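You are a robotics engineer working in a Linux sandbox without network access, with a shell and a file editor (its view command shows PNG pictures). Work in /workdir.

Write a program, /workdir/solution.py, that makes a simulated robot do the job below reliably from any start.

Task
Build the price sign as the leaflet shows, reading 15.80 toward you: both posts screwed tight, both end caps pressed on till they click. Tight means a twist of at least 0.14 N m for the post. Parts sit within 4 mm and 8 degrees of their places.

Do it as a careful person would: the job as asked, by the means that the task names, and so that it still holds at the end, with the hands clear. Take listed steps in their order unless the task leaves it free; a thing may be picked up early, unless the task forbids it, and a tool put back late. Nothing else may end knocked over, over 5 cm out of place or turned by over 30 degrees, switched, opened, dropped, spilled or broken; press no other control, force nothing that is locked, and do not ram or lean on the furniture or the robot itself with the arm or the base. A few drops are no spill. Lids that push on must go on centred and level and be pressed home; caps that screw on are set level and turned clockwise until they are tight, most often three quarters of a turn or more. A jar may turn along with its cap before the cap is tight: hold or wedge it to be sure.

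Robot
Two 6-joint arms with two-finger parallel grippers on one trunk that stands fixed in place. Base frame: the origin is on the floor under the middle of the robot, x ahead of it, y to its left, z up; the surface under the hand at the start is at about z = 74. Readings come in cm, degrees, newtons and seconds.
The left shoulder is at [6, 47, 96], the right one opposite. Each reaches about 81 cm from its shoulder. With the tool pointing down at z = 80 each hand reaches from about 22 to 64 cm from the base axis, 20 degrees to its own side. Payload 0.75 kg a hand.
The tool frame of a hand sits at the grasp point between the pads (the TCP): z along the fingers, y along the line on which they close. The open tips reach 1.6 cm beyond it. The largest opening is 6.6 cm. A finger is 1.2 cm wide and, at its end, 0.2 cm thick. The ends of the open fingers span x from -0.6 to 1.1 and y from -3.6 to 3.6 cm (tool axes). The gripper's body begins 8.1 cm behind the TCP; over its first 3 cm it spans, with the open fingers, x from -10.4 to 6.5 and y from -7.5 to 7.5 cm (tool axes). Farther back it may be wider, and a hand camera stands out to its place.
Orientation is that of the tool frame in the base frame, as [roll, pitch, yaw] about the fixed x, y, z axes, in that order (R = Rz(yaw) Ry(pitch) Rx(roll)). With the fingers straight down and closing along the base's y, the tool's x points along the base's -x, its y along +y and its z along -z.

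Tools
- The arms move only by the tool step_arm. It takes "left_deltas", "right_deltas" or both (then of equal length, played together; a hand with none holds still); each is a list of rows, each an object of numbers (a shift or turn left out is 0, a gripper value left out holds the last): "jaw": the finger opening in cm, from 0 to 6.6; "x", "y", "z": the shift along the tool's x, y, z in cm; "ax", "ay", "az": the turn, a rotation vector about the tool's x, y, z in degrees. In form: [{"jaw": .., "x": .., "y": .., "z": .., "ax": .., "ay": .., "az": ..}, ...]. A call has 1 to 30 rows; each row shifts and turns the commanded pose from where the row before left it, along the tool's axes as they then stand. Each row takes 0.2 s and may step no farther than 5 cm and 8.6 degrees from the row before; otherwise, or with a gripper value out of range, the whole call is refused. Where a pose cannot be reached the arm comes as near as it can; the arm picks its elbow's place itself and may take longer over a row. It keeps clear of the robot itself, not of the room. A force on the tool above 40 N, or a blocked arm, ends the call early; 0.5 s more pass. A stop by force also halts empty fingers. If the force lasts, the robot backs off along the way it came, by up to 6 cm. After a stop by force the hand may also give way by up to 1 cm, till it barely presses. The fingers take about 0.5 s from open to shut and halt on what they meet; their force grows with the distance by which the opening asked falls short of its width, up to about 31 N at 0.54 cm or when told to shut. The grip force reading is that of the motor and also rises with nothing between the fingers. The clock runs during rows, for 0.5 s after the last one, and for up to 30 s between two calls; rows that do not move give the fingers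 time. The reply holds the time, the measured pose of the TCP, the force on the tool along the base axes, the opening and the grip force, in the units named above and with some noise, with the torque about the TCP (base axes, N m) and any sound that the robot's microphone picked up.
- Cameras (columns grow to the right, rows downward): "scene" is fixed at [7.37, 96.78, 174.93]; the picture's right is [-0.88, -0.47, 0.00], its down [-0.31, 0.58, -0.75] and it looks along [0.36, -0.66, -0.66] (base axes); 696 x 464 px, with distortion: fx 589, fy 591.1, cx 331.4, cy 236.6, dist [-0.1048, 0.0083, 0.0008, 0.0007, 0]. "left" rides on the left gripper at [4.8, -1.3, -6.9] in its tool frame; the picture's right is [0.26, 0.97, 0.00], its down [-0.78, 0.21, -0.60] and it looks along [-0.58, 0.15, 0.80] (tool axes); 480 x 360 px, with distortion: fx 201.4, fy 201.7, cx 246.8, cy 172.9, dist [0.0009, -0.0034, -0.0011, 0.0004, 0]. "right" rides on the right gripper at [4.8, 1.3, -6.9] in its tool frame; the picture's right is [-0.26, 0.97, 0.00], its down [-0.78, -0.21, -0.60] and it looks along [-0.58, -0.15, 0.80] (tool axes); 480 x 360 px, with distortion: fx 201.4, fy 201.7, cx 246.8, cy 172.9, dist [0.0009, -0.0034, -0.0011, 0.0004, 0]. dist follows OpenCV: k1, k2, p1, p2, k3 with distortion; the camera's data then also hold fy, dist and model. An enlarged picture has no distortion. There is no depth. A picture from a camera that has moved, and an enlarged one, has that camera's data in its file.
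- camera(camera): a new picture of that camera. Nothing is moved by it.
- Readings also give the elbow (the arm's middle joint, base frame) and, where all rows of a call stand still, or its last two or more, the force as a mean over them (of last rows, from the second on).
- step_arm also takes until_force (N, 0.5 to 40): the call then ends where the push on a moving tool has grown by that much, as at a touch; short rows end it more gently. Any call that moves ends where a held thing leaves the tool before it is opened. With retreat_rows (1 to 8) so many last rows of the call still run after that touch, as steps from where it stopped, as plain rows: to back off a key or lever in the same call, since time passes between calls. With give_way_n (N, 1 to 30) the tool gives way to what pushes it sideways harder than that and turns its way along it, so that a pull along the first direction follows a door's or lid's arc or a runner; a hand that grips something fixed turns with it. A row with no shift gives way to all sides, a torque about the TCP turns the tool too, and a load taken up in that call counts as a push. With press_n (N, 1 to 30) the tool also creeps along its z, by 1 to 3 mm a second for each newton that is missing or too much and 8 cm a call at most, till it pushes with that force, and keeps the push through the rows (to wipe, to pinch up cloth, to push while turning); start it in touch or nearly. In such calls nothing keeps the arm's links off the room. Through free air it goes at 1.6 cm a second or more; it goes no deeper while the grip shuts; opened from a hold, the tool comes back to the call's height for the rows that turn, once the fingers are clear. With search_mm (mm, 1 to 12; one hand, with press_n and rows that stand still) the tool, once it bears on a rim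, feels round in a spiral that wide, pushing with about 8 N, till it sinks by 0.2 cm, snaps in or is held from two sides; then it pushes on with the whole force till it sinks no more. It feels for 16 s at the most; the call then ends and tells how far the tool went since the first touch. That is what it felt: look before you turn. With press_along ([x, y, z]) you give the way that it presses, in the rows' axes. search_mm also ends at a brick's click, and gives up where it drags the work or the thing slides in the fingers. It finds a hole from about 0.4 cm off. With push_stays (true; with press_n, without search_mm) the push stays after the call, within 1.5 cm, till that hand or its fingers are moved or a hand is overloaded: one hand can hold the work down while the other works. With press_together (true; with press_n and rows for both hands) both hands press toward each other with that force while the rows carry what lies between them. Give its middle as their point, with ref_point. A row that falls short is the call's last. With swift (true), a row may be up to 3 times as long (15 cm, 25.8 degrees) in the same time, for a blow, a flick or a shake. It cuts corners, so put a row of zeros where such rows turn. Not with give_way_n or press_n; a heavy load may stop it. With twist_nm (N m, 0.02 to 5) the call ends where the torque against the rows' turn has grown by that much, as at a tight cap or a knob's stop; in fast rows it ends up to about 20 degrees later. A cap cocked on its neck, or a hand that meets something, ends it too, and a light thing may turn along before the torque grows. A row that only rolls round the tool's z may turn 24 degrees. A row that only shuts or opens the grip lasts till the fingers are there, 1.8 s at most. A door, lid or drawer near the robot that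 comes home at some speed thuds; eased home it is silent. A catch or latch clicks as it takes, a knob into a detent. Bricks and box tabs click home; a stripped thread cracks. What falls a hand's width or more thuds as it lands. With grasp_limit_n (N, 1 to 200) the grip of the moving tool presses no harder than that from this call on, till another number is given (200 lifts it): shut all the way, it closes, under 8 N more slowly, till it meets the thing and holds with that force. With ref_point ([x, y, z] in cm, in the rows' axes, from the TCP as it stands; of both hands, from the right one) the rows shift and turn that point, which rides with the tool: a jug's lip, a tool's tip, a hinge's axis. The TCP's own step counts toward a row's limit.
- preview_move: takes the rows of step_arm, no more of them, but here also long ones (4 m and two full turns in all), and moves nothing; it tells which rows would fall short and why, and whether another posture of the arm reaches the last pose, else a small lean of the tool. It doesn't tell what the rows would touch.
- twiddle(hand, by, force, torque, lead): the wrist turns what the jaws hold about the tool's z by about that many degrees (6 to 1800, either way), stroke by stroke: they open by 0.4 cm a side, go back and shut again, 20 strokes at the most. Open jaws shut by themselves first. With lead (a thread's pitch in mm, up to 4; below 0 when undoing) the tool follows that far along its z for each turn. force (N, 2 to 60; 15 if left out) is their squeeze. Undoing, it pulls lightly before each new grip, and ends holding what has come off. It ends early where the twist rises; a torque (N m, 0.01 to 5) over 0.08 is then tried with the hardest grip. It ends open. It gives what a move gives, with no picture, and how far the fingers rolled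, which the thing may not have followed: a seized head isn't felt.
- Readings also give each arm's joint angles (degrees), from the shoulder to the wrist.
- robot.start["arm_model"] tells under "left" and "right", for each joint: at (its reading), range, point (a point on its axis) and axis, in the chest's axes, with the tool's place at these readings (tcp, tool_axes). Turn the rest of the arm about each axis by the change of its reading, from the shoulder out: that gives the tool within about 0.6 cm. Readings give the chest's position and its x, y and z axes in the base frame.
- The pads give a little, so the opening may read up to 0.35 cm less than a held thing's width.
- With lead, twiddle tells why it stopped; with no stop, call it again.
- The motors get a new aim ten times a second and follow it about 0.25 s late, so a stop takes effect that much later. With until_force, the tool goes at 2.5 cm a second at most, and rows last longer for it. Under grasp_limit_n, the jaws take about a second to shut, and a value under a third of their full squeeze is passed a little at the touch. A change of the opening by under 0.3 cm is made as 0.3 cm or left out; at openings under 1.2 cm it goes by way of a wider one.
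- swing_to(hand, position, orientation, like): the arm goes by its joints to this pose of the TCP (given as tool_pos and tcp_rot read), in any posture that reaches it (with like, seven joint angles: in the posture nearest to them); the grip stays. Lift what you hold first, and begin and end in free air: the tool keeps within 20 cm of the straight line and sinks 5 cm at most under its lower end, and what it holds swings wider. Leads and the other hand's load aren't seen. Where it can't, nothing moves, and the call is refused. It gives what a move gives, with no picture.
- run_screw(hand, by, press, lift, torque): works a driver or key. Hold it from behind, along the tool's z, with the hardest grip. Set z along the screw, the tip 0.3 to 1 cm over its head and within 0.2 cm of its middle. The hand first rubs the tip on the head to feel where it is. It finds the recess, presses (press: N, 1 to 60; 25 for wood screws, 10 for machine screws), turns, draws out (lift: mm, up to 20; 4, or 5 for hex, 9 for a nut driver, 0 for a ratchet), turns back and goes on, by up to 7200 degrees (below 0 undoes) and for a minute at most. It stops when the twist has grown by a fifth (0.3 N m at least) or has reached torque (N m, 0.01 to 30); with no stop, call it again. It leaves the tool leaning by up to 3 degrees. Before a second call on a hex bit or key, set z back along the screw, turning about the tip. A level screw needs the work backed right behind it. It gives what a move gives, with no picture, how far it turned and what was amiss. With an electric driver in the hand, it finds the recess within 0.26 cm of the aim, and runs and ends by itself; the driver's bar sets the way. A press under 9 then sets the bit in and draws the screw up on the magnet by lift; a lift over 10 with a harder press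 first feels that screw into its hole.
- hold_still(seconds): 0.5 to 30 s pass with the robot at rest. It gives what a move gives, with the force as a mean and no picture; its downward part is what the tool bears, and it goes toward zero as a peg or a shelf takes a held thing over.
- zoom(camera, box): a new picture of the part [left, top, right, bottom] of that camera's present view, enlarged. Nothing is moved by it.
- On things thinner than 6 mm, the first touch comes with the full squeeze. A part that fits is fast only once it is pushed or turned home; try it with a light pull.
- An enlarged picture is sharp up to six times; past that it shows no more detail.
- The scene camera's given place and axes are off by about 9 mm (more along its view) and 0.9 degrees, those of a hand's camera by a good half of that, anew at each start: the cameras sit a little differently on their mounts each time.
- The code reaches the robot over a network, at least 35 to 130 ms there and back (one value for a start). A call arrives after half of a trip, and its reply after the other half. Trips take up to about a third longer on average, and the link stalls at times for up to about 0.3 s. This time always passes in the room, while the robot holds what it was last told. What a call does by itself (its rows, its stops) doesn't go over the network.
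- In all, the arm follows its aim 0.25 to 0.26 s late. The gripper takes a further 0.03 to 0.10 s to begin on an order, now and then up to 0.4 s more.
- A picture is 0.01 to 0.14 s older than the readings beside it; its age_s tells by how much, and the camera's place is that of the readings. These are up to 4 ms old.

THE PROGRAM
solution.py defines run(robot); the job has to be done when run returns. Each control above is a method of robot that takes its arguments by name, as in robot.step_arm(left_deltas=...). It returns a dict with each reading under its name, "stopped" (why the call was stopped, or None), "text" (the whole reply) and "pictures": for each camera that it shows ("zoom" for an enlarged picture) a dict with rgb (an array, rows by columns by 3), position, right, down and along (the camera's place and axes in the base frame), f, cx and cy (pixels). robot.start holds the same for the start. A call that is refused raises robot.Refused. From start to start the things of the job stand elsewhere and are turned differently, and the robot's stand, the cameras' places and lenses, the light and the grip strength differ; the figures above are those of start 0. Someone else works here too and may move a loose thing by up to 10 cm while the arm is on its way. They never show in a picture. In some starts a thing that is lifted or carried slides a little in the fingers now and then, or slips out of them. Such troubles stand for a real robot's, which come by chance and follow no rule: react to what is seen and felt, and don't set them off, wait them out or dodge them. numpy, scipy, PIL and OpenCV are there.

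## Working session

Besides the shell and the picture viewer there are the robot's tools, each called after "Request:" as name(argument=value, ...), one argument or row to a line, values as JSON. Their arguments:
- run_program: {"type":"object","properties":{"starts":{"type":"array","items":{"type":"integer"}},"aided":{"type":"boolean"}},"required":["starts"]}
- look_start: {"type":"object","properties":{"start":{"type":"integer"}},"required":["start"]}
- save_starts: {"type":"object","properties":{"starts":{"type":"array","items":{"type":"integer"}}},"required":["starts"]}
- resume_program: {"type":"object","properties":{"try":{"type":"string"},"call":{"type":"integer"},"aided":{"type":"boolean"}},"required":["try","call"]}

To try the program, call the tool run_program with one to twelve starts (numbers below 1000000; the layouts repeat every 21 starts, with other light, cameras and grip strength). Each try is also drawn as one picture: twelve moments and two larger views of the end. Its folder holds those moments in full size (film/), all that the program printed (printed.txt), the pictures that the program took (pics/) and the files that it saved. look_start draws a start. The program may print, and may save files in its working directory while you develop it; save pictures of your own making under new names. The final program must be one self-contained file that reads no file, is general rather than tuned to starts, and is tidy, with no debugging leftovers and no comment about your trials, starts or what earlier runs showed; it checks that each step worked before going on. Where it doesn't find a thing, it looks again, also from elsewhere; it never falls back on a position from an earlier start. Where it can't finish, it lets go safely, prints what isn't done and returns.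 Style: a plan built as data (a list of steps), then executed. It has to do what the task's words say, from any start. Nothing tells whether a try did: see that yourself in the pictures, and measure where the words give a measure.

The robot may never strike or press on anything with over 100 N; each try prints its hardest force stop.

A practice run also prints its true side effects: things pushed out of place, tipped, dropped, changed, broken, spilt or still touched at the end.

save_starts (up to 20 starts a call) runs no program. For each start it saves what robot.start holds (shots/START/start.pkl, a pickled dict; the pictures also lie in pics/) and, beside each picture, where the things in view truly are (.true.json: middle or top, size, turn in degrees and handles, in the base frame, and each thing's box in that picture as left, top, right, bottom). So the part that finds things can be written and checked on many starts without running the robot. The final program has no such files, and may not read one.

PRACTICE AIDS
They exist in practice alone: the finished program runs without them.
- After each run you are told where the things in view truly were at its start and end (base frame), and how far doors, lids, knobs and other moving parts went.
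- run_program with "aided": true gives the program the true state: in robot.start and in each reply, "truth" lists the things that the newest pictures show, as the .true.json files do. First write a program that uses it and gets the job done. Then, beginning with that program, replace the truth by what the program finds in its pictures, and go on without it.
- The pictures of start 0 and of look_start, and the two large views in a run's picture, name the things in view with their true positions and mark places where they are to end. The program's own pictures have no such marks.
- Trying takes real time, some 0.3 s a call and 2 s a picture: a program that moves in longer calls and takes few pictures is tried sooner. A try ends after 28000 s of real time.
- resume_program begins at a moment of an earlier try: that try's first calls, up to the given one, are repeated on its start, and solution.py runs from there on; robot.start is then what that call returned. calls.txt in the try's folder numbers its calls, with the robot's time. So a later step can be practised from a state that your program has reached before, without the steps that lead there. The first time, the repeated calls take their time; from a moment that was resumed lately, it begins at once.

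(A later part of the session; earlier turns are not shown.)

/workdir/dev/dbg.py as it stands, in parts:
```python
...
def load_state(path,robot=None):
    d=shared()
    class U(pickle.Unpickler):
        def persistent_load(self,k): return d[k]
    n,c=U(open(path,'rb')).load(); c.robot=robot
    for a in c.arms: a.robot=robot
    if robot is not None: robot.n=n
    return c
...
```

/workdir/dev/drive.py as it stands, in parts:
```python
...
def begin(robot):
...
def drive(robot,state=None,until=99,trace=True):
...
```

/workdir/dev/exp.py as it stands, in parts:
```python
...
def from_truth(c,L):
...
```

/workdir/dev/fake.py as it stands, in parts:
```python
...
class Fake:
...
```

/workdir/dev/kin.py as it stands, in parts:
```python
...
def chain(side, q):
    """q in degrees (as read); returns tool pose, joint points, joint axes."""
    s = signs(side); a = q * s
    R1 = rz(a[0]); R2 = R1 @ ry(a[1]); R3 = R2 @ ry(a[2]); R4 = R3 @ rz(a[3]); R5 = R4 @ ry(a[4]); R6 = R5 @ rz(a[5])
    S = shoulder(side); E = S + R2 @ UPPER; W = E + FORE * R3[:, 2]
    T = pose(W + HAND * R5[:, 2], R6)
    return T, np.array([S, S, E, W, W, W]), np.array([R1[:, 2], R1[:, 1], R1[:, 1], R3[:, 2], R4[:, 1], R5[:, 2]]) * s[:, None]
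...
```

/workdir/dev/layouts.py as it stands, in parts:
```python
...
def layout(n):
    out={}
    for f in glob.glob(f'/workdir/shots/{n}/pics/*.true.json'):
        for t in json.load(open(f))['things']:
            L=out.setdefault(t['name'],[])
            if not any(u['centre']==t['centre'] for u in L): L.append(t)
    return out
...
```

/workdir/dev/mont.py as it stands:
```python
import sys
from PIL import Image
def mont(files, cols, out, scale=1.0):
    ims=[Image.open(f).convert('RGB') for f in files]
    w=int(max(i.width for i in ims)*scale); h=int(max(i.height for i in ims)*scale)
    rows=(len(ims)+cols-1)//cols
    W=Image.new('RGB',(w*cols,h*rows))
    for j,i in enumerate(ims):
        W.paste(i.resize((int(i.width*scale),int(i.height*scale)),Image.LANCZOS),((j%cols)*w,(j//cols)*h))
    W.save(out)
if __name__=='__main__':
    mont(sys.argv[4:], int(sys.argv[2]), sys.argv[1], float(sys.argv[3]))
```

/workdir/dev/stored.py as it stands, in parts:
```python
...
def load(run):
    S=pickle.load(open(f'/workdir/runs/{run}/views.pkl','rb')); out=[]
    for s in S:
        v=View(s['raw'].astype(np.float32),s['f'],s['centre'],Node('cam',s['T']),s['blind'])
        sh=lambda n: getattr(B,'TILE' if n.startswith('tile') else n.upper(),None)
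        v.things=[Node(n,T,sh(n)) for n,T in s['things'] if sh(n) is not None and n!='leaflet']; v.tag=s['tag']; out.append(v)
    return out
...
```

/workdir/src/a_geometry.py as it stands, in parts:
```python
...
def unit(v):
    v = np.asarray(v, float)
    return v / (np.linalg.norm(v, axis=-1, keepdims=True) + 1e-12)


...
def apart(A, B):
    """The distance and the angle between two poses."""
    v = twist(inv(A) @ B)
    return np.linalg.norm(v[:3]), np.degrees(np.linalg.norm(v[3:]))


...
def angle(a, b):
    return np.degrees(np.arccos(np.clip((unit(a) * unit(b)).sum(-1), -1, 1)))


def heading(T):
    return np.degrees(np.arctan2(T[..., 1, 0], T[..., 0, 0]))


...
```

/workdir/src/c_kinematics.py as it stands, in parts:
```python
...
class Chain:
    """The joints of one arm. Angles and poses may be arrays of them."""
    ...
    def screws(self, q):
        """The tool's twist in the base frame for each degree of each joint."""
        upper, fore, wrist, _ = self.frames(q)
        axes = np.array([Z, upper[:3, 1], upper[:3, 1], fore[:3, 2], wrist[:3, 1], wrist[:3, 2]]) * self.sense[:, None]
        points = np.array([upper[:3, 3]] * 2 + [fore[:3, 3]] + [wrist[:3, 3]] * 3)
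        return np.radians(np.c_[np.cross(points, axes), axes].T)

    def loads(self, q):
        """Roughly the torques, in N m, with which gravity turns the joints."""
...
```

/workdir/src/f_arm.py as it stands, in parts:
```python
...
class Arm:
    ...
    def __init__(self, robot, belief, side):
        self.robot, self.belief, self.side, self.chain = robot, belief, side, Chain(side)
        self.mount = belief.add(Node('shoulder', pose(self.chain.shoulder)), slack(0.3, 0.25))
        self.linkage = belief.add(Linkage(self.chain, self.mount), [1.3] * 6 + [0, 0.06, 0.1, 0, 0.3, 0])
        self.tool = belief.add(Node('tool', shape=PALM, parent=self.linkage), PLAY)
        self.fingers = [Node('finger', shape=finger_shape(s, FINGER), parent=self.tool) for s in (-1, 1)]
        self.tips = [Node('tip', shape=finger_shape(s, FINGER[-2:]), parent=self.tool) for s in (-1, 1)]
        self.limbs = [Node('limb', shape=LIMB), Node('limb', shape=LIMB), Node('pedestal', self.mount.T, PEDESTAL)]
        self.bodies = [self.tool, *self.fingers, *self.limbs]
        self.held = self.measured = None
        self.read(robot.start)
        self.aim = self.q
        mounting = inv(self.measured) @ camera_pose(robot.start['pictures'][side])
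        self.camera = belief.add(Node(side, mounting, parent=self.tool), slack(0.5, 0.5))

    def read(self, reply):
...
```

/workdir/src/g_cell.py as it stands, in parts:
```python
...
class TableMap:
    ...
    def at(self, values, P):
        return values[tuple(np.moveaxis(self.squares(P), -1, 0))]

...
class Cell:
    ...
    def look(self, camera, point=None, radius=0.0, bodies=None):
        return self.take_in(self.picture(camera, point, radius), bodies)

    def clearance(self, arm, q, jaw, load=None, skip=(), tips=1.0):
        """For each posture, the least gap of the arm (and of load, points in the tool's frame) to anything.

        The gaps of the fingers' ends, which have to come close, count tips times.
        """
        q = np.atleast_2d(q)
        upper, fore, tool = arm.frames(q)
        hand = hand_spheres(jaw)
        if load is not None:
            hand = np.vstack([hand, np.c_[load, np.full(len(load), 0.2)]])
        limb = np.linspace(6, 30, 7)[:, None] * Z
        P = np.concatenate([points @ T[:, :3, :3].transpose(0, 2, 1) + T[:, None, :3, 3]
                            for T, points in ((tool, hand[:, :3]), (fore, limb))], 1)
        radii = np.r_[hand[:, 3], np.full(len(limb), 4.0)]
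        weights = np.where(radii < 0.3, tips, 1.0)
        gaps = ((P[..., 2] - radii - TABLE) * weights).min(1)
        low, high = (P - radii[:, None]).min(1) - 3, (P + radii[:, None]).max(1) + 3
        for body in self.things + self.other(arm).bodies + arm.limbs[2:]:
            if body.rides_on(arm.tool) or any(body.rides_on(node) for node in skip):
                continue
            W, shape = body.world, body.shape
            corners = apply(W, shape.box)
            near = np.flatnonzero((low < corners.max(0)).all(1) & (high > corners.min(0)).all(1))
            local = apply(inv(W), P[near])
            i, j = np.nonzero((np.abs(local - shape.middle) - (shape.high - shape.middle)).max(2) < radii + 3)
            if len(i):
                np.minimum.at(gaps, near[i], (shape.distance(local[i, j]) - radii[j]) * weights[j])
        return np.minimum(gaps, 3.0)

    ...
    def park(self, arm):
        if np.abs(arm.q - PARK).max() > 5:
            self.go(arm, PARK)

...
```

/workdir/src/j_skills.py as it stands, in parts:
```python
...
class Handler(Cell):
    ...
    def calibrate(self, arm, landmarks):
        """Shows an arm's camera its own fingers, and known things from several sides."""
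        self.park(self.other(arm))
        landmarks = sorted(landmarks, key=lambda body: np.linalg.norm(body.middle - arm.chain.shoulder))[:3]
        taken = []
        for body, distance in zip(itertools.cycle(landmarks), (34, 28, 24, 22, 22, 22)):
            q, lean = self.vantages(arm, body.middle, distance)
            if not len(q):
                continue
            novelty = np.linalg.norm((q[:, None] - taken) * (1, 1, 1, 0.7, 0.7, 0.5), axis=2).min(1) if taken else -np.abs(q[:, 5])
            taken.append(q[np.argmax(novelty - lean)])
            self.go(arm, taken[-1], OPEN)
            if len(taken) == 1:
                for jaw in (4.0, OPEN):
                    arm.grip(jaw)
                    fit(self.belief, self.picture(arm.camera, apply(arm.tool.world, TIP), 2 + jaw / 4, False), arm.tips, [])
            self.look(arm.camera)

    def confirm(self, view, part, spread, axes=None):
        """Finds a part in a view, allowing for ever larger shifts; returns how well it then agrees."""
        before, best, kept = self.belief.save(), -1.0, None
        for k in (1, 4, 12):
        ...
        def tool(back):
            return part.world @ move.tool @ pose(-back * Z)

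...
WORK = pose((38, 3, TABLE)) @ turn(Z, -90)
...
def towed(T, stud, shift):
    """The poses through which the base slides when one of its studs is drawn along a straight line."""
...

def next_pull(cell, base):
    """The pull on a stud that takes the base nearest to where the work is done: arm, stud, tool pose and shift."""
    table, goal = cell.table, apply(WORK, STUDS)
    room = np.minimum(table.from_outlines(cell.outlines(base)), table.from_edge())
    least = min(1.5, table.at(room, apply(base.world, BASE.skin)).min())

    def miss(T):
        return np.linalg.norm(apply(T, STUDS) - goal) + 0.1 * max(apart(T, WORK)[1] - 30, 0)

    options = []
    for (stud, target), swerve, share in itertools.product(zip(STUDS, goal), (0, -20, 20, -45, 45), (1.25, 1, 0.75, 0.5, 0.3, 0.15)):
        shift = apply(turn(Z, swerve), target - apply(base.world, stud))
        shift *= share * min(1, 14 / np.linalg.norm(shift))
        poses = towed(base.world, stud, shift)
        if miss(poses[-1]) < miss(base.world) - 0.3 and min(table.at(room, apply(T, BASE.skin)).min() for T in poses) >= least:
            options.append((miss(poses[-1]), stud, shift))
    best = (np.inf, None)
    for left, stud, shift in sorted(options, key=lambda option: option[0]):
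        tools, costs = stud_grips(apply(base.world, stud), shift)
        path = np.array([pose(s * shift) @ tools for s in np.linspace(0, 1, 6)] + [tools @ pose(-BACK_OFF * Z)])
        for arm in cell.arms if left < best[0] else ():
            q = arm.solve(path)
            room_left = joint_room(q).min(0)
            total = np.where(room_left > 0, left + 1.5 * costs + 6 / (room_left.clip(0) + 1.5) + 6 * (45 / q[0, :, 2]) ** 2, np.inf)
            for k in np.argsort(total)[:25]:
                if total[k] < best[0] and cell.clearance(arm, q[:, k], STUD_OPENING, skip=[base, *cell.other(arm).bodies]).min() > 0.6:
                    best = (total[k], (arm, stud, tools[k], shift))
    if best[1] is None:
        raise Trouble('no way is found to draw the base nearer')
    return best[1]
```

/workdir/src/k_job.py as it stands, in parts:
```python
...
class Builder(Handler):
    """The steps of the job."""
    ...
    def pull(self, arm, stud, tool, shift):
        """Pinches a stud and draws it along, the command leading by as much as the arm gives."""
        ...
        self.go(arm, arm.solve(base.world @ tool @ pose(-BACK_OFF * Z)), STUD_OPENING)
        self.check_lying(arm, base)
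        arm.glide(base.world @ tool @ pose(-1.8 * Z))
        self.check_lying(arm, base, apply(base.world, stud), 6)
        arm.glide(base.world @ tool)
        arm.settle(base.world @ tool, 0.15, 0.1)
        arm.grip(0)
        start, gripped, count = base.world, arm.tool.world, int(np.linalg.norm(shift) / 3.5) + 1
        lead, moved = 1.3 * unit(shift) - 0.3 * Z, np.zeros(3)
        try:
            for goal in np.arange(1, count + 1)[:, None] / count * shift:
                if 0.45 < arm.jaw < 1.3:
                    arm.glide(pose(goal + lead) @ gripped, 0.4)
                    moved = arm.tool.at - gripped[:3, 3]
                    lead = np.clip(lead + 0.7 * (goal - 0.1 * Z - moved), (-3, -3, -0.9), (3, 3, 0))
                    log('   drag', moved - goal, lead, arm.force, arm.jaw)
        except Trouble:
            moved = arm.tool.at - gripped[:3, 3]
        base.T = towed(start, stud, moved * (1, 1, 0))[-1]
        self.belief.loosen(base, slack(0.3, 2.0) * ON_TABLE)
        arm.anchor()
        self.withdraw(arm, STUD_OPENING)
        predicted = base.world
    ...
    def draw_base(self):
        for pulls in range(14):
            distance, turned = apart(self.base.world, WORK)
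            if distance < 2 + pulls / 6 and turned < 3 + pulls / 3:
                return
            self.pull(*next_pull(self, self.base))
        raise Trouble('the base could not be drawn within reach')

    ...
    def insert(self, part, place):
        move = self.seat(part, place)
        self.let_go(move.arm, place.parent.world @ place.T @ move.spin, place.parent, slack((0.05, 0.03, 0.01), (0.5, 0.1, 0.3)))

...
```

```bash
cd /workdir; python3 - <<'EOF'
import sys,glob; sys.path.insert(0,'dev')
from drive import *
D=pickle.load(open(sorted(glob.glob('runs/*/D.pkl'))[-1],'rb')); ch=Chain('left')
def jac(q):
    J=ch.screws(q)*57.296; p=ch.tool(q)[:3,3]; J[:3]+=np.cross(J[3:].T,p).T; J[:3]/=100; return J
for name,M in (('pinv',lambda J:np.linalg.pinv(J[:3].T)),('first3',lambda J:np.c_[np.linalg.inv(J[:3,:3].T),np.zeros((3,3))]),('full',lambda J:np.linalg.inv(J.T)[:3])):
    A=[];b=[]
    for aim,q,F,T in D:
        m=M(jac(q)); l=ch.loads(q); A.append(np.c_[m*(aim-q),(m*l)[:,[1,2,4]],m[:,1:3]]); b.append(F)
    A,b=np.vstack(A),np.hstack(b); x=np.linalg.lstsq(A,b,rcond=None)[0]; print(name,x,(A@x-b).std(),b.std())
for aim,q,F,T in D[:10]: print(aim-q,F,T)
EOF
```

```text
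pinv [ -3.72  -2.59  -8.26  -2.84  -4.35   0.    -0.01   5.    -8.19  -2.82 -24.68] 4.3243583990723335 7.08734082713679
first3 [-2.24 -2.   -3.6   0.    0.    0.    0.04 -0.97  0.   -2.04  3.  ] 4.422457890342639 7.08734082713679
full [-2.16 -2.09 -2.67  6.86  2.13  0.13  0.02 -2.68 -4.48 -2.51 10.48] 3.4519536497265393 7.08734082713679
[ 0.04 -1.18  0.28 -0.01 -0.07 -0.24] [ 7.1 -3.9  3.7] [-0.26, -0.25, -0.1]
[ 0.28 -2.1  -0.09 -0.36  0.1   0.  ] [11.  -7.2 -1.2] [-0.21, -0.3, -0.01]
[ 0.1  -2.05 -0.31 -0.24 -0.17  0.34] [ 7.6 -4.8 -1.6] [-0.01, 0.09, 0.02]
[ 0.17 -2.01 -0.76 -0.17 -0.27  0.15] [ 0.8  0.  -7.2] [0.01, 0.19, 0.04]
[ 0.15  0.11 -0.77 -0.28  0.12  0.28] [-10.3   7.6  -7.2] [-0.18, -0.08, -0.06]
[ 0.1  -0.38 -0.56  0.12  0.02 -0.1 ] [-10.5  10.1  -4.4] [-0.02, -0.19, -0.04]
[-0.24 -0.07 -0.92  0.14 -0.03  0.11] [-12.9  10.6  -4.2] [0.32, 0.18, 0.05]
[-0.17 -2.51 -0.79  0.03  0.13 -0.4 ] [-2.   1.8 -9.2] [-0.23, -0.28, -0.1]
[-0.25 -2.04 -1.02  0.16  0.31 -0.19] [-3.7  2.6 -8.4] [-0.21, -0.23, -0.05]
[-0.01  0.01 -0.82 -0.19  0.21  0.14] [-10.4   8.3  -3.1] [-0.21, -0.05, -0.1]
```

```bash
cd /workdir; python3 - <<'EOF'
def sub(f,a,b,n=1):
    s=open(f).read(); assert a in s,(f,a); open(f,'w').write(s.replace(a,b,n))
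sub('src/f_arm.py',"        self.held = self.measured = None\n","        self.held = self.measured = None\n        self.margin = 5.0  # how far the hand may be from where it is believed to be\n")
sub('src/g_cell.py',"""        weights = np.where(radii < 0.3, tips, 1.0)
""","""        weights, radii = np.where(radii < 0.3, tips, 1.0), radii + arm.margin
""")
sub('src/j_skills.py',"""            self.look(arm.camera)

""","""            self.look(arm.camera)
            arm.margin = max(arm.margin - 1, 2)
        arm.margin = 0.0

""")
f='src/k_job.py'
sub(f,"        lead, moved = 1.3 * unit(shift) - 0.3 * Z, np.zeros(3)\n","""        outward = unit((gripped[:3, 3] - arm.chain.shoulder) * (1, 1, 0))
        lead, moved = 1.8 * unit(shift) + (unit(shift) @ outward) * (0.5 * Z - 0.7 * outward) + 0.1 * Z, np.zeros(3)
""")
sub(f,"lead = np.clip(lead + 0.7 * (goal - 0.1 * Z - moved), (-3, -3, -0.9), (3, 3, 0))","lead = np.clip(lead + 0.7 * (goal - moved), (-2.8, -2.8, -0.8), (2.8, 2.8, 0.6))")
sub(f,"""        for pulls in range(14):
""","""        failed = []
        for pulls in range(14):
""")
sub(f,"""            self.pull(*next_pull(self, self.base))
""","""            before, (arm, stud, tool, shift) = self.base.world, next_pull(self, self.base, failed)
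            self.pull(arm, stud, tool, shift)
            failed = failed + [(arm, stud[0])] if apart(before, self.base.world)[0] < 0.5 else []
""")
f='src/j_skills.py'
sub(f,"def next_pull(cell, base):","def next_pull(cell, base, failed):")
sub(f,"0.1 * max(apart(T, WORK)[1] - 30, 0)","0.25 * max(apart(T, WORK)[1] - 25, 0)")
sub(f,"(1.25, 1, 0.75, 0.5, 0.3, 0.15)","(1, 0.75, 0.5, 0.3, 0.15)")
sub(f,"""            total = np.where(room_left > 0, left + 1.5 * costs""","""            outward = unit(shift) @ unit((tools[0, :3, 3] - arm.chain.shoulder) * (1, 1, 0))
            effort = 5 * max(outward + 0.3, 0) + 5 * failed.count((arm, stud[0]))
            total = np.where(room_left > 0, left + effort + 1.5 * costs""")
EOF
cat > dev/t_pull.py <<'EOF'
from t_plan import *
from k_job import *
for n,p in ((0,(60,5)),(6,(65,10)),(3,(60,-5)),(4,(55,10)),(7,(60,10)),(18,(55,15))):
    r=Fake(n); c=Builder(r); from_truth(c,layout(n)); c.table.known[(c.table.points[...,0]>23)&(c.table.points[...,0]<80)&(np.abs(c.table.points[...,1])<58)]=1
    c.things=[t for t in c.things if t.name not in('frame','rail','post','cap')]
    for a in c.arms: a.margin=0
    print(p,end=': ')
    for k in range(12):
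        d,t=apart(c.base.world,WORK)
        if d<2+k/6 and t<3+k/3: break
        try: arm,stud,tool,shift=next_pull(c,c.base,[])
        except Trouble: print('NONE',end=''); break
        c.base.T=towed(c.base.world,stud,shift)[-1]
        print('%s%+.0f lean%.0f slope%.0f out%.1f (%.0f,%.0f,%.0f);'%(arm.side[0],stud[0],angle(tool[:3,2],-Z),abs(tool[2,1])*57,unit(shift)@unit((tool[:3,3]-arm.chain.shoulder)*(1,1,0)),*c.base.at[:2],heading(c.base.world)),end=' ')
    print()
EOF
cd dev; time python3 t_pull.py
```

```text
(60, 5): l-9 lean30 slope0 out-0.8 (52,5,-52); r+9 lean41 slope12 out-0.9 (44,4,-91); l-9 lean10 slope0 out-0.6 (40,3,-74); r+9 lean20 slope0 out-0.8 (38,3,-88); 
(65, 10): l-9 lean30 slope0 out-0.5 (61,5,-63); l-9 lean16 slope12 out-1.0 (50,11,-40); l+9 lean30 slope0 out-0.3 (43,7,-80); r+9 lean16 slope12 out-1.0 (39,3,-99); l-9 lean10 slope0 out-0.7 (38,3,-91); 
(60, -5): r+9 lean30 slope0 out-0.6 (55,-2,-119); l-9 lean32 slope12 out-0.8 (46,-4,-82); l-9 lean12 slope12 out-1.0 (41,4,-68); r+9 lean20 slope0 out-0.8 (38,3,-87); 
(55, 10): l+9 lean40 slope0 out-0.4 (47,4,-121); l-9 lean20 slope0 out-0.8 (39,3,-84); r+9 lean10 slope0 out-0.6 (38,3,-89); 
(60, 10): l-9 lean20 slope0 out-0.4 (56,4,-63); r+9 lean32 slope12 out-0.8 (48,4,-102); l-9 lean20 slope0 out-0.8 (41,3,-69); r+9 lean20 slope0 out-0.8 (38,3,-88); 
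(55, 15): l+9 lean30 slope0 out-0.3 (47,6,-116); l-9 lean20 slope0 out-0.7 (40,3,-80); r+9 lean20 slope0 out-0.7 (38,3,-89); 
real	0m3.792s
user	0m3.898s
sys	0m0.060s
```

```bash
cd /workdir; cat > solution.py <<'EOF'
import sys; sys.path.insert(0,'/workdir/dev')
from drive import *
def run(robot): drive(robot)
EOF
```

```text
(no output)
```

Request:
run_program(
  starts=[5,6],
  aided=true,
)

```text
start 5: the program ran to its end; ended at 142 s after 69 calls; force stops 0; side effects: none; picture: runs/030_start5/film.png
truly, at the start (base frame, cm): sign frame middle [53.8, -30.6, 79.5], turned -78.0 degrees; figure one tile middle [51.5, 26.9, 77.6], turned -90.0 degrees; figure five tile middle [58.5, 37.7, 77.6], turned -90.0 degrees; point tile middle [51.5, 32.3, 77.6], turned -90.0 degrees; figure eight tile middle [51.5, 43.1, 77.6], turned -90.0 degrees; figure zero tile middle [58.5, 43.1, 77.6], turned -90.0 degrees; top rail middle [30.6, -10.2, 75.4], turned 79.0 degrees; offer card middle [64.0, -25.0, 78.1], turned -90.0 degrees; post middle [45.1, 16.7, 75.2], turned 160.0 degrees; post middle [43.0, 4.8, 75.2], turned -19.0 degrees; end cap middle [51.2, 11.2, 75.1], turned 6.0 degrees; end cap middle [49.2, -5.2, 75.1], turned -111.0 degrees; figure nine tile middle [58.5, 26.9, 77.6], turned -90.0 degrees; figure three tile middle [51.5, 37.7, 77.6], turned -90.0 degrees; figure six tile middle [58.5, 32.3, 77.6], turned -90.0 degrees; sign base middle [60.0, 5.0, 75.2], turned -90.0 degrees
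truly, at the end (base frame, cm): sign frame middle [53.8, -30.6, 79.5], turned -78.0 degrees; figure one tile middle [51.5, 26.9, 77.6], turned -90.0 degrees; figure five tile middle [58.5, 37.7, 77.6], turned -90.0 degrees; point tile middle [51.5, 32.3, 77.6], turned -90.0 degrees; figure eight tile middle [51.5, 43.1, 77.6], turned -90.0 degrees; figure zero tile middle [58.5, 43.1, 77.6], turned -90.0 degrees; top rail middle [30.8, -10.2, 75.4], turned 79.0 degrees; offer card middle [64.0, -25.0, 78.1], turned -90.0 degrees; post middle [45.1, 16.7, 75.2], turned 160.0 degrees; post middle [43.0, 4.8, 75.2], turned -19.0 degrees; end cap middle [35.5, 35.1, 75.1], turned -132.0 degrees; end cap middle [49.2, -5.2, 75.1], turned -111.0 degrees

start 6: the program ran to its end; ended at 366 s after 194 calls; force stops 0; side effects: none; picture: runs/030_start6/film.png
truly, at the start (base frame, cm): sign frame middle [36.2, -11.3, 79.5], turned -63.0 degrees; figure one tile middle [56.5, 31.9, 77.6], turned -90.0 degrees; figure five tile middle [63.5, 42.7, 77.6], turned -90.0 degrees; point tile middle [56.5, 37.3, 77.6], turned -90.0 degrees; figure eight tile middle [56.5, 48.1, 77.6], turned -90.0 degrees; figure zero tile middle [63.5, 48.1, 77.6], turned -90.0 degrees; top rail middle [54.5, -20.3, 75.4], turned -73.0 degrees; offer card middle [69.0, -20.0, 78.1], turned -90.0 degrees; post middle [41.7, 24.6, 75.2], turned -158.0 degrees; post middle [53.9, 6.7, 75.2], turned 122.0 degrees; end cap middle [49.6, 21.3, 75.1], turned -98.0 degrees; end cap middle [42.2, 9.3, 75.1], turned -180.0 degrees
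truly, at the end (base frame, cm): sign frame middle [46.6, -37.0, 79.5], turned -75.0 degrees; figure one tile middle [56.5, 31.9, 77.6], turned -90.0 degrees; figure five tile middle [63.5, 42.7, 77.6], turned -90.0 degrees; point tile middle [56.5, 37.3, 77.6], turned -90.0 degrees; figure eight tile middle [56.5, 48.1, 77.6], turned -90.0 degrees; figure zero tile middle [63.5, 48.1, 77.6], turned -90.0 degrees; top rail middle [58.3, -36.0, 75.4], turned 114.0 degrees; offer card middle [69.0, -20.0, 78.1], turned -90.0 degrees; post middle [43.4, 31.5, 78.8], turned -140.0 degrees; post middle [27.3, -20.8, 78.8], turned 126.0 degrees; end cap middle [38.0, 40.3, 75.1], turned 62.0 degrees; end cap middle [34.5, -43.5, 75.1], turned -116.0 degrees; sign base middle [62.6, 9.5, 75.2], turned -79.0 degrees; figure nine tile middle [63.5, 31.9, 77.6], turned -90.0 degrees; figure six tile middle [63.5, 37.3, 77.6], turned -90.0 degrees; figure three tile middle [56.5, 42.7, 77.6], turned -90.0 degrees
```

```bash
cd /workdir; tail -24 runs/030_start5/log.txt | cut -c1-160; echo ======; awk '/## 6/,0' runs/030_start6/log.txt | cut -c1-150 | head -40
```

```text
     glide [59] [0.11 0.04 0.34] 0.4 deg F [ 3.4 -2.   6. ]
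  v018 [60] left f197 0.1s cap:1.00 (2)
     glide [61] [ 0.03 -0.01  0.23] 0.2 deg F [ 2.8 -0.8  5.3]
     glide [62] [-0.   -0.01  0.28] 0.1 deg F [-9.6  4.5  6.2]
     glide [64] [-0.06  0.06 -0.09] 0.4 deg F [  0.   -0.1 -10.7]
  v019 [65] left f197 0.1s  (4)
== saved s1 at call 65
## 1 make the cap ready
  v020 [69] right f197 0.1s  (4)
  v021 [69] right f197 0.1s  (4)
  v022 [69] right f197 0.1s  (4)
 if part.shape is POST else True, False), True)
    ~~~~~~~~~~^^^^^^^^^^^^^^^^^^^^^^^^^^^^^^^^^^^^^^^^^^^^^^^^^^^^^^^^^^^^^^^^^^^^^^^^^^^^^^^^^^^^^^^^^^^^^^^^
  File "/workdir/src/k_job.py", line 32, in stage
    self.pick(part, move)
    ~~~~~~~~~^^^^^^^^^^^^
  File "/workdir/src/j_skills.py", line 75, in pick
    self.check_lying(arm, part)
    ~~~~~~~~~~~~~~~~^^^^^^^^^^^
  File "/workdir/src/j_skills.py", line 57, in check_lying
    raise Lost(part)
j_skills.Lost: the cap is not where it was

== saved exit at call 69
======
## 6 draw the base within reach
  v050 [177] left f197 0.1s base:0.59 (2)
  v051 [177] left f197 0.1s  (2)
     glide [178] [-0.08  0.15 -0.35] 0.5 deg F [-19.7   8.7   4.1]
  v052 [179] left f310 0.1s  (2)
     glide [180] [0.08 0.1  0.11] 0.1 deg F [-22.5   8.9   6.9]
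     nudge [181] [0.08 0.1  0.11] -> [0.09 0.09 0.11] 0.2 deg F [-18.8   8.6   6.9]
     nudge [182] [0.09 0.09 0.11] -> [0.1  0.08 0.11] 0.2 deg F [-19.5   8.9   7.1]
     nudge [183] [0.1  0.08 0.11] -> [0.1  0.06 0.11] 0.2 deg F [-8.7  6.   7.8]
     nudge [184] [0.1  0.06 0.11] -> [0.1  0.05 0.11] 0.1 deg F [-0.6  2.   7.9]
     nudge [185] [0.1  0.05 0.11] -> [0.1  0.05 0.1 ] 0.1 deg F [-8.5  6.  10.1]
     glide [187] [1.66 2.66 0.21] 2.3 deg F [30.  -0.8 -7.7]
   drag [0.49 1.49 0.06] [-1.51 -2.21 -0.19] [30.  -0.8 -7.7] 0.84
     glide [188] [2.98 4.79 0.38] 4.3 deg F [27.2 11.7 -4.1]
   drag [1.47 2.58 0.18] [-2.54 -2.8  -0.32] [27.2 11.7 -4.1] 0.81
  [189 step_arm] {} stopped in row 16 (left hand): the held thing left the tool; the commanded pose is now the | ['time_s: 361.9']
     glide [193] [ 0.03 -0.03 -0.22] 0.2 deg F [15.6 -9.7 -8. ]
  v053 [194] left f197 0.1s base:0.00 stud:0.09 (2)
  v054 [194] left f197 0.1s base:0.02 stud:0.18 (2)
  v055 [194] left f197 0.1s base:0.02 stud:0.23 (2)
  File "/workdir/dev/drive.py", line 22, in drive
    try: step.action(*step.arguments); break
         ~~~~~~~~~~~^^^^^^^^^^^^^^^^^
  File "/workdir/src/k_job.py", line 79, in draw_base
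    self.pull(arm, stud, tool, shift)
    ~~~~~~~~~^^^^^^^^^^^^^^^^^^^^^^^^
  File "/workdir/src/k_job.py", line 69, in pull
    self.check_lying(arm, base)
    ~~~~~~~~~~~~~~~~^^^^^^^^^^^
  File "/workdir/src/j_skills.py", line 57, in check_lying
    raise Lost(part)
j_skills.Lost: the base is not where it was

== saved exit at call 194
```

```bash
cd /workdir; rm -f /tmp/m.png; python3 dev/mont.py /tmp/m.png 2 1 runs/030_start5/v/020.jpg runs/030_start6/v/053.jpg
```

```text
(no output)
```

View /tmp/m.png

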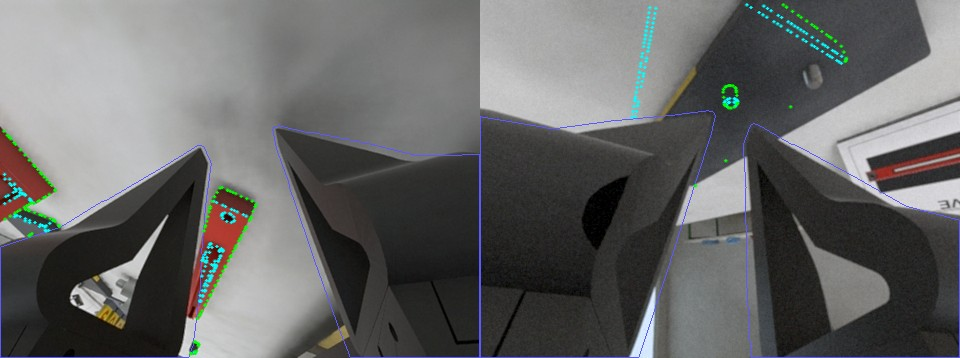

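```bash
cd /workdir; python3 - <<'EOF'
import sys; sys.path.insert(0,'dev')
from drive import *
c=load_state('runs/030_start5/exit.pkl'); a=c.right
print(a.aim,a.q,a.tool.at,[p.at for p in c.caps], a.chain.tool(a.aim)[:3,3])
c=load_state('runs/030_start5/s1.pkl'); a=c.right; print(a.aim,a.q)
EOF
sed -n 64,70p runs/030_start5/calls.txt; grep -n "stopped\|qerr" runs/030_start5/log.txt | cut -c1-200
```

```text
[ 41.87  54.5   51.12   5.04  66.96 159.17] [ 45.91  12.52 146.75 -53.68  12.93 -13.17] [ 26.84 -29.33  76.93] [array([35.54, 35.09, 74.  ]), array([49.08, -5.28, 74.  ])] [49.14 -6.17 80.75]
[-60.14 -45.67 140.04   0.13  70.16   0.15] [ 45.98  13.66 129.7  -30.61  28.72 -11.7 ]
64 134.1 s step_arm
65 134.2 s zoom
66 140.2 s step_arm
67 141.6 s step_arm
68 142.3 s step_arm
69 142.4 s zoom
8:qerr [ 0.01  0.2  -0.06 -0.14 -0.13 -0.75  0.   -0.01 -0.06  0.    0.01  0.  ] cam [ 4.   -1.6  -6.39]
15:qerr [ 0.71  0.    0.1  -2.33 -0.69  2.78  0.    0.01 -0.07  0.   -0.11  0.  ] cam [ 4.95  1.63 -7.09]
```

```bash
cd /workdir; grep -n "saved s0" runs/030_start5/log.txt; python3 - <<'EOF'
import sys; sys.path.insert(0,'dev')
from drive import *
c=load_state('runs/030_start5/s0.pkl'); 
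for a in c.arms: print(a.aim,a.q)
EOF
cat > solution.py <<'EOF'
import sys; sys.path.insert(0,'/workdir/dev')
from drive import *
def run(robot):
    robot=Spy(robot); old=Arm.step
    def step(s,rows,**o):
        if len(rows)>3:
            p=robot.preview_move(**{s.side+'_deltas':rows}); log('PRE',p['text'][:400].replace('\n',' | '))
        q0=s.q; r=old(s,rows,**o); log(robot.n,s.side,len(rows),q0,'->',s.q,[l for l in r['text'].split('\n') if not l.startswith(('left','right','chest','time'))]); return r
    Arm.step=step
    of=Arm.follow
    def follow(s,w,*a,**k):
        log('   way',np.array(w)[-3:].round().tolist()); return of(s,w,*a,**k)
    Arm.follow=follow
    c=begin(robot); c.park(c.right)
EOF
```

```text
16:== saved s0 at call 46
[-60.14 -45.67 140.04   0.13  70.16  -0.15] [-59.61 -44.63 139.67  -0.03  70.06   0.48]
[ 42.4   55.81  39.52   2.76  53.92 -33.4 ] [ 57.06  17.24 135.26 -39.45  15.35 -30.01]
```

Request:
run_program(
  starts=[5],
  aided=true,
)

```text
start 5: the program crashed; ended at 35 s after 22 calls; force stops 1, the hardest at 62 N; side effects: none; picture: runs/031_start5/film.png
truly, at the start (base frame, cm): sign frame middle [53.8, -30.6, 79.5], turned -78.0 degrees; figure one tile middle [51.5, 26.9, 77.6], turned -90.0 degrees; figure five tile middle [58.5, 37.7, 77.6], turned -90.0 degrees; point tile middle [51.5, 32.3, 77.6], turned -90.0 degrees; figure eight tile middle [51.5, 43.1, 77.6], turned -90.0 degrees; figure zero tile middle [58.5, 43.1, 77.6], turned -90.0 degrees; top rail middle [30.6, -10.2, 75.4], turned 79.0 degrees; offer card middle [64.0, -25.0, 78.1], turned -90.0 degrees; post middle [45.1, 16.7, 75.2], turned 160.0 degrees; post middle [43.0, 4.8, 75.2], turned -19.0 degrees; end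 cap middle [51.2, 11.2, 75.1], turned 6.0 degrees; end cap middle [49.2, -5.2, 75.1], turned -111.0 degrees; figure nine tile middle [58.5, 26.9, 77.6], turned -90.0 degrees; figure three tile middle [51.5, 37.7, 77.6], turned -90.0 degrees; figure six tile middle [58.5, 32.3, 77.6], turned -90.0 degrees; sign base middle [60.0, 5.0, 75.2], turned -90.0 degrees
truly, at the end (base frame, cm): sign frame middle [53.8, -30.6, 79.5], turned -78.0 degrees; figure one tile middle [51.5, 26.9, 77.6], turned -90.0 degrees; figure five tile middle [58.5, 37.7, 77.6], turned -90.0 degrees; point tile middle [51.5, 32.3, 77.6], turned -90.0 degrees; figure eight tile middle [51.5, 43.1, 77.6], turned -90.0 degrees; figure zero tile middle [58.5, 43.1, 77.6], turned -90.0 degrees; top rail middle [30.6, -10.2, 75.4], turned 79.0 degrees; offer card middle [64.0, -25.0, 78.1], turned -90.0 degrees; post middle [45.1, 16.7, 75.2], turned 160.0 degrees; post middle [43.0, 4.8, 75.2], turned -19.0 degrees; end cap middle [51.2, 11.2, 75.1], turned 6.0 degrees; end cap middle [49.2, -5.2, 75.1], turned -111.0 degrees; figure nine tile middle [58.5, 26.9, 77.6], turned -90.0 degrees; figure three tile middle [51.5, 37.7, 77.6], turned -90.0 degrees; figure six tile middle [58.5, 32.3, 77.6], turned -90.0 degrees; sign base middle [60.0, 5.0, 75.2], turned -90.0 degrees
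Traceback (most recent call last):
  File "solution.py", line 14, in run
    c=begin(robot); c.park(c.right)
  File "/workdir/dev/drive.py", line 10, in begin
    for arm in c.arms: c.calibrate(arm,[c.base,c.rack,c.frame,c.rail]); log('qerr',arm.linkage.errors,'cam',arm.camera.T[:3,3])
                       ~~~~~~~~~~~^^^^^^^^^^^^^^^^^^^^^^^^^^^^^^^^^^^^
  File "/workdir/src/j_skills.py", line 30, in calibrate
    self.go(arm, taken[-1], OPEN)
    ~~~~~~~^^^^^^^^^^^^^^^^^^^^^^
  File "/workdir/src/g_cell.py", line 164, in go
    arm.follow(waypoints, 3.5 if arm.held is None else 2.5, jaw)
    ~~~~~~~~~~^^^^^^^^^^^^^^^^^^^^^^^^^^^^^^^^^^^^^^^^^^^^^^^^^^
  File "solution.py", line 12, in follow
    log('   way',np.array(w)[-3:].round().tolist()); return of(s,w,*a,**k)
                                                            ~~^^^^^^^^^^^^
  File "/workdir/src/f_arm.py", line 129, in follow
    self.send(aims + aims[-1:], jaw)
    ~~~~~~~~~^^^^^^^^^^^^^^^^^^^^^^^
  File "/workdir/src/f_arm.py", line 94, in send
    raise Trouble(f'the {self.side} arm was stopped: {stopped}')
a_geometry.Trouble: the left arm was stopped: stopped in row 21 (left hand): the force on the tool passed its limit at 62 N (the readings are from after the stop); the commanded pose is now the measured one
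```

```bash
cd /workdir; cut -c1-330 runs/031_start5/log.txt | tail -28
```

```text
   way [[-60.0, -45.0, 140.0, 0.0, 70.0, 0.0]]
PRE every row is in reach
4 left 19 [41.16  9.81 83.93  0.03 86.9  41.06] -> [-59.85 -45.18 140.46   0.14  69.91   0.2 ] []
   way [[-60.0, -45.0, 140.0, 0.0, 70.0, 0.0]]
PRE every row is in reach
6 right 20 [50.24  7.01 82.7   0.05 90.85 50.24] -> [-59.39 -43.71 139.57  -0.16  69.54   0.65] []
   way [[15.0, 23.0, 67.0, -0.0, 90.0, 1.0]]
PRE every row is in reach
9 left 18 [-59.85 -45.18 140.46   0.14  69.91   0.2 ] -> [14.83 23.6  66.77 -0.1  89.53  1.43] []
10 left 1 [14.83 23.6  66.77 -0.1  89.53  1.43] -> [14.83 23.73 66.53 -0.1  89.74  1.23] []
12 left 1 [14.83 23.73 66.53 -0.1  89.74  1.23] -> [14.83 23.71 66.6  -0.1  89.69  1.23] []
   way [[95.0, 28.0, 125.0, -111.0, 48.0, -160.0]]
PRE every row is in reach
16 left 30 [14.83 23.71 66.6  -0.1  89.69  1.23] -> [ 64.17  26.43 102.15 -67.73  63.78 -97.79] []
PRE left hand would fall short: row 13, 14, 15, 16, 17, 18, 19, 20, 21 (row 13: the arm would meet the robot's body; short by 1.2 cm and 5.0 degrees; no clear posture reaches the last pose from here)
18 left 22 [ 64.17  26.43 102.15 -67.73  63.78 -97.79] -> [  82.95   27.73  115.35  -93.58   54.14 -134.72] []
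   way [[37.0, 52.0, 38.0, 1.0, 70.0, -150.0]]
PRE left hand would fall short: row 25, 26 (row 25: joint 6 at its end (1 is at the shoulder); short by 1.9 cm and 7.0 degrees; another posture of the arm reaches the last pose)
  [21 step_arm] {} stopped in row 21 (left hand): the force on the tool passed its limit at 62 N (the reading | ['time_s: 33.8', 'stops so far: 1, the hardest at 62 N']
21 left 27 [  82.95   27.73  115.35  -93.58   54.14 -134.72] -> [  26.42   32.34  106.1     1.73   29.44 -137.44] ['stops so far: 1, the hardest at 62 N', 'stopped in row 21 (left hand): the force on the tool passed its limit at 62 N (the readings are from after the stop); the commanded pose is now the measured one']
```

```bash
cd /workdir; wc -l src/*.py dev/*.py; cat solution.py
```

```text
   104 src/a_geometry.py
   169 src/b_shapes.py
    90 src/c_kinematics.py
   127 src/d_belief.py
   222 src/e_vision.py
   164 src/f_arm.py
   183 src/g_cell.py
   172 src/h_grasps.py
   240 src/j_skills.py
   167 src/k_job.py
    72 dev/arm0.py
    88 dev/dbg.py
    24 dev/draw.py
    35 dev/drive.py
    55 dev/exp.py
     4 dev/fake.py
    67 dev/kin.py
    15 dev/layouts.py
    22 dev/models.py
    12 dev/mont.py
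     9 dev/plot.py
    18 dev/sol_stage.py
    24 dev/stored.py
    47 dev/t_cal.py
    29 dev/t_cal2.py
    30 dev/t_dims.py
     7 dev/t_f.py
    20 dev/t_fk.py
    15 dev/t_fric.py
    18 dev/t_g.py
    35 dev/t_geo.py
    30 dev/t_lag.py
    19 dev/t_lag2.py
    30 dev/t_plan.py
    15 dev/t_pull.py
    60 dev/t_tip.py
    18 dev/t_tip2.py
    40 dev/t_tip3.py
    12 dev/t_tip4.py
   336 dev/vis.py
  2844 total
import sys; sys.path.insert(0,'/workdir/dev')
from drive import *
def run(robot):
    robot=Spy(robot); old=Arm.step
    def step(s,rows,**o):
        if len(rows)>3:
            p=robot.preview_move(**{s.side+'_deltas':rows}); log('PRE',p['text'][:400].replace('\n',' | '))
        q0=s.q; r=old(s,rows,**o); log(robot.n,s.side,len(rows),q0,'->',s.q,[l for l in r['text'].split('\n') if not l.startswith(('left','right','chest','time'))]); return r
    Arm.step=step
    of=Arm.follow
    def follow(s,w,*a,**k):
        log('   way',np.array(w)[-3:].round().tolist()); return of(s,w,*a,**k)
    Arm.follow=follow
    c=begin(robot); c.park(c.right)
```

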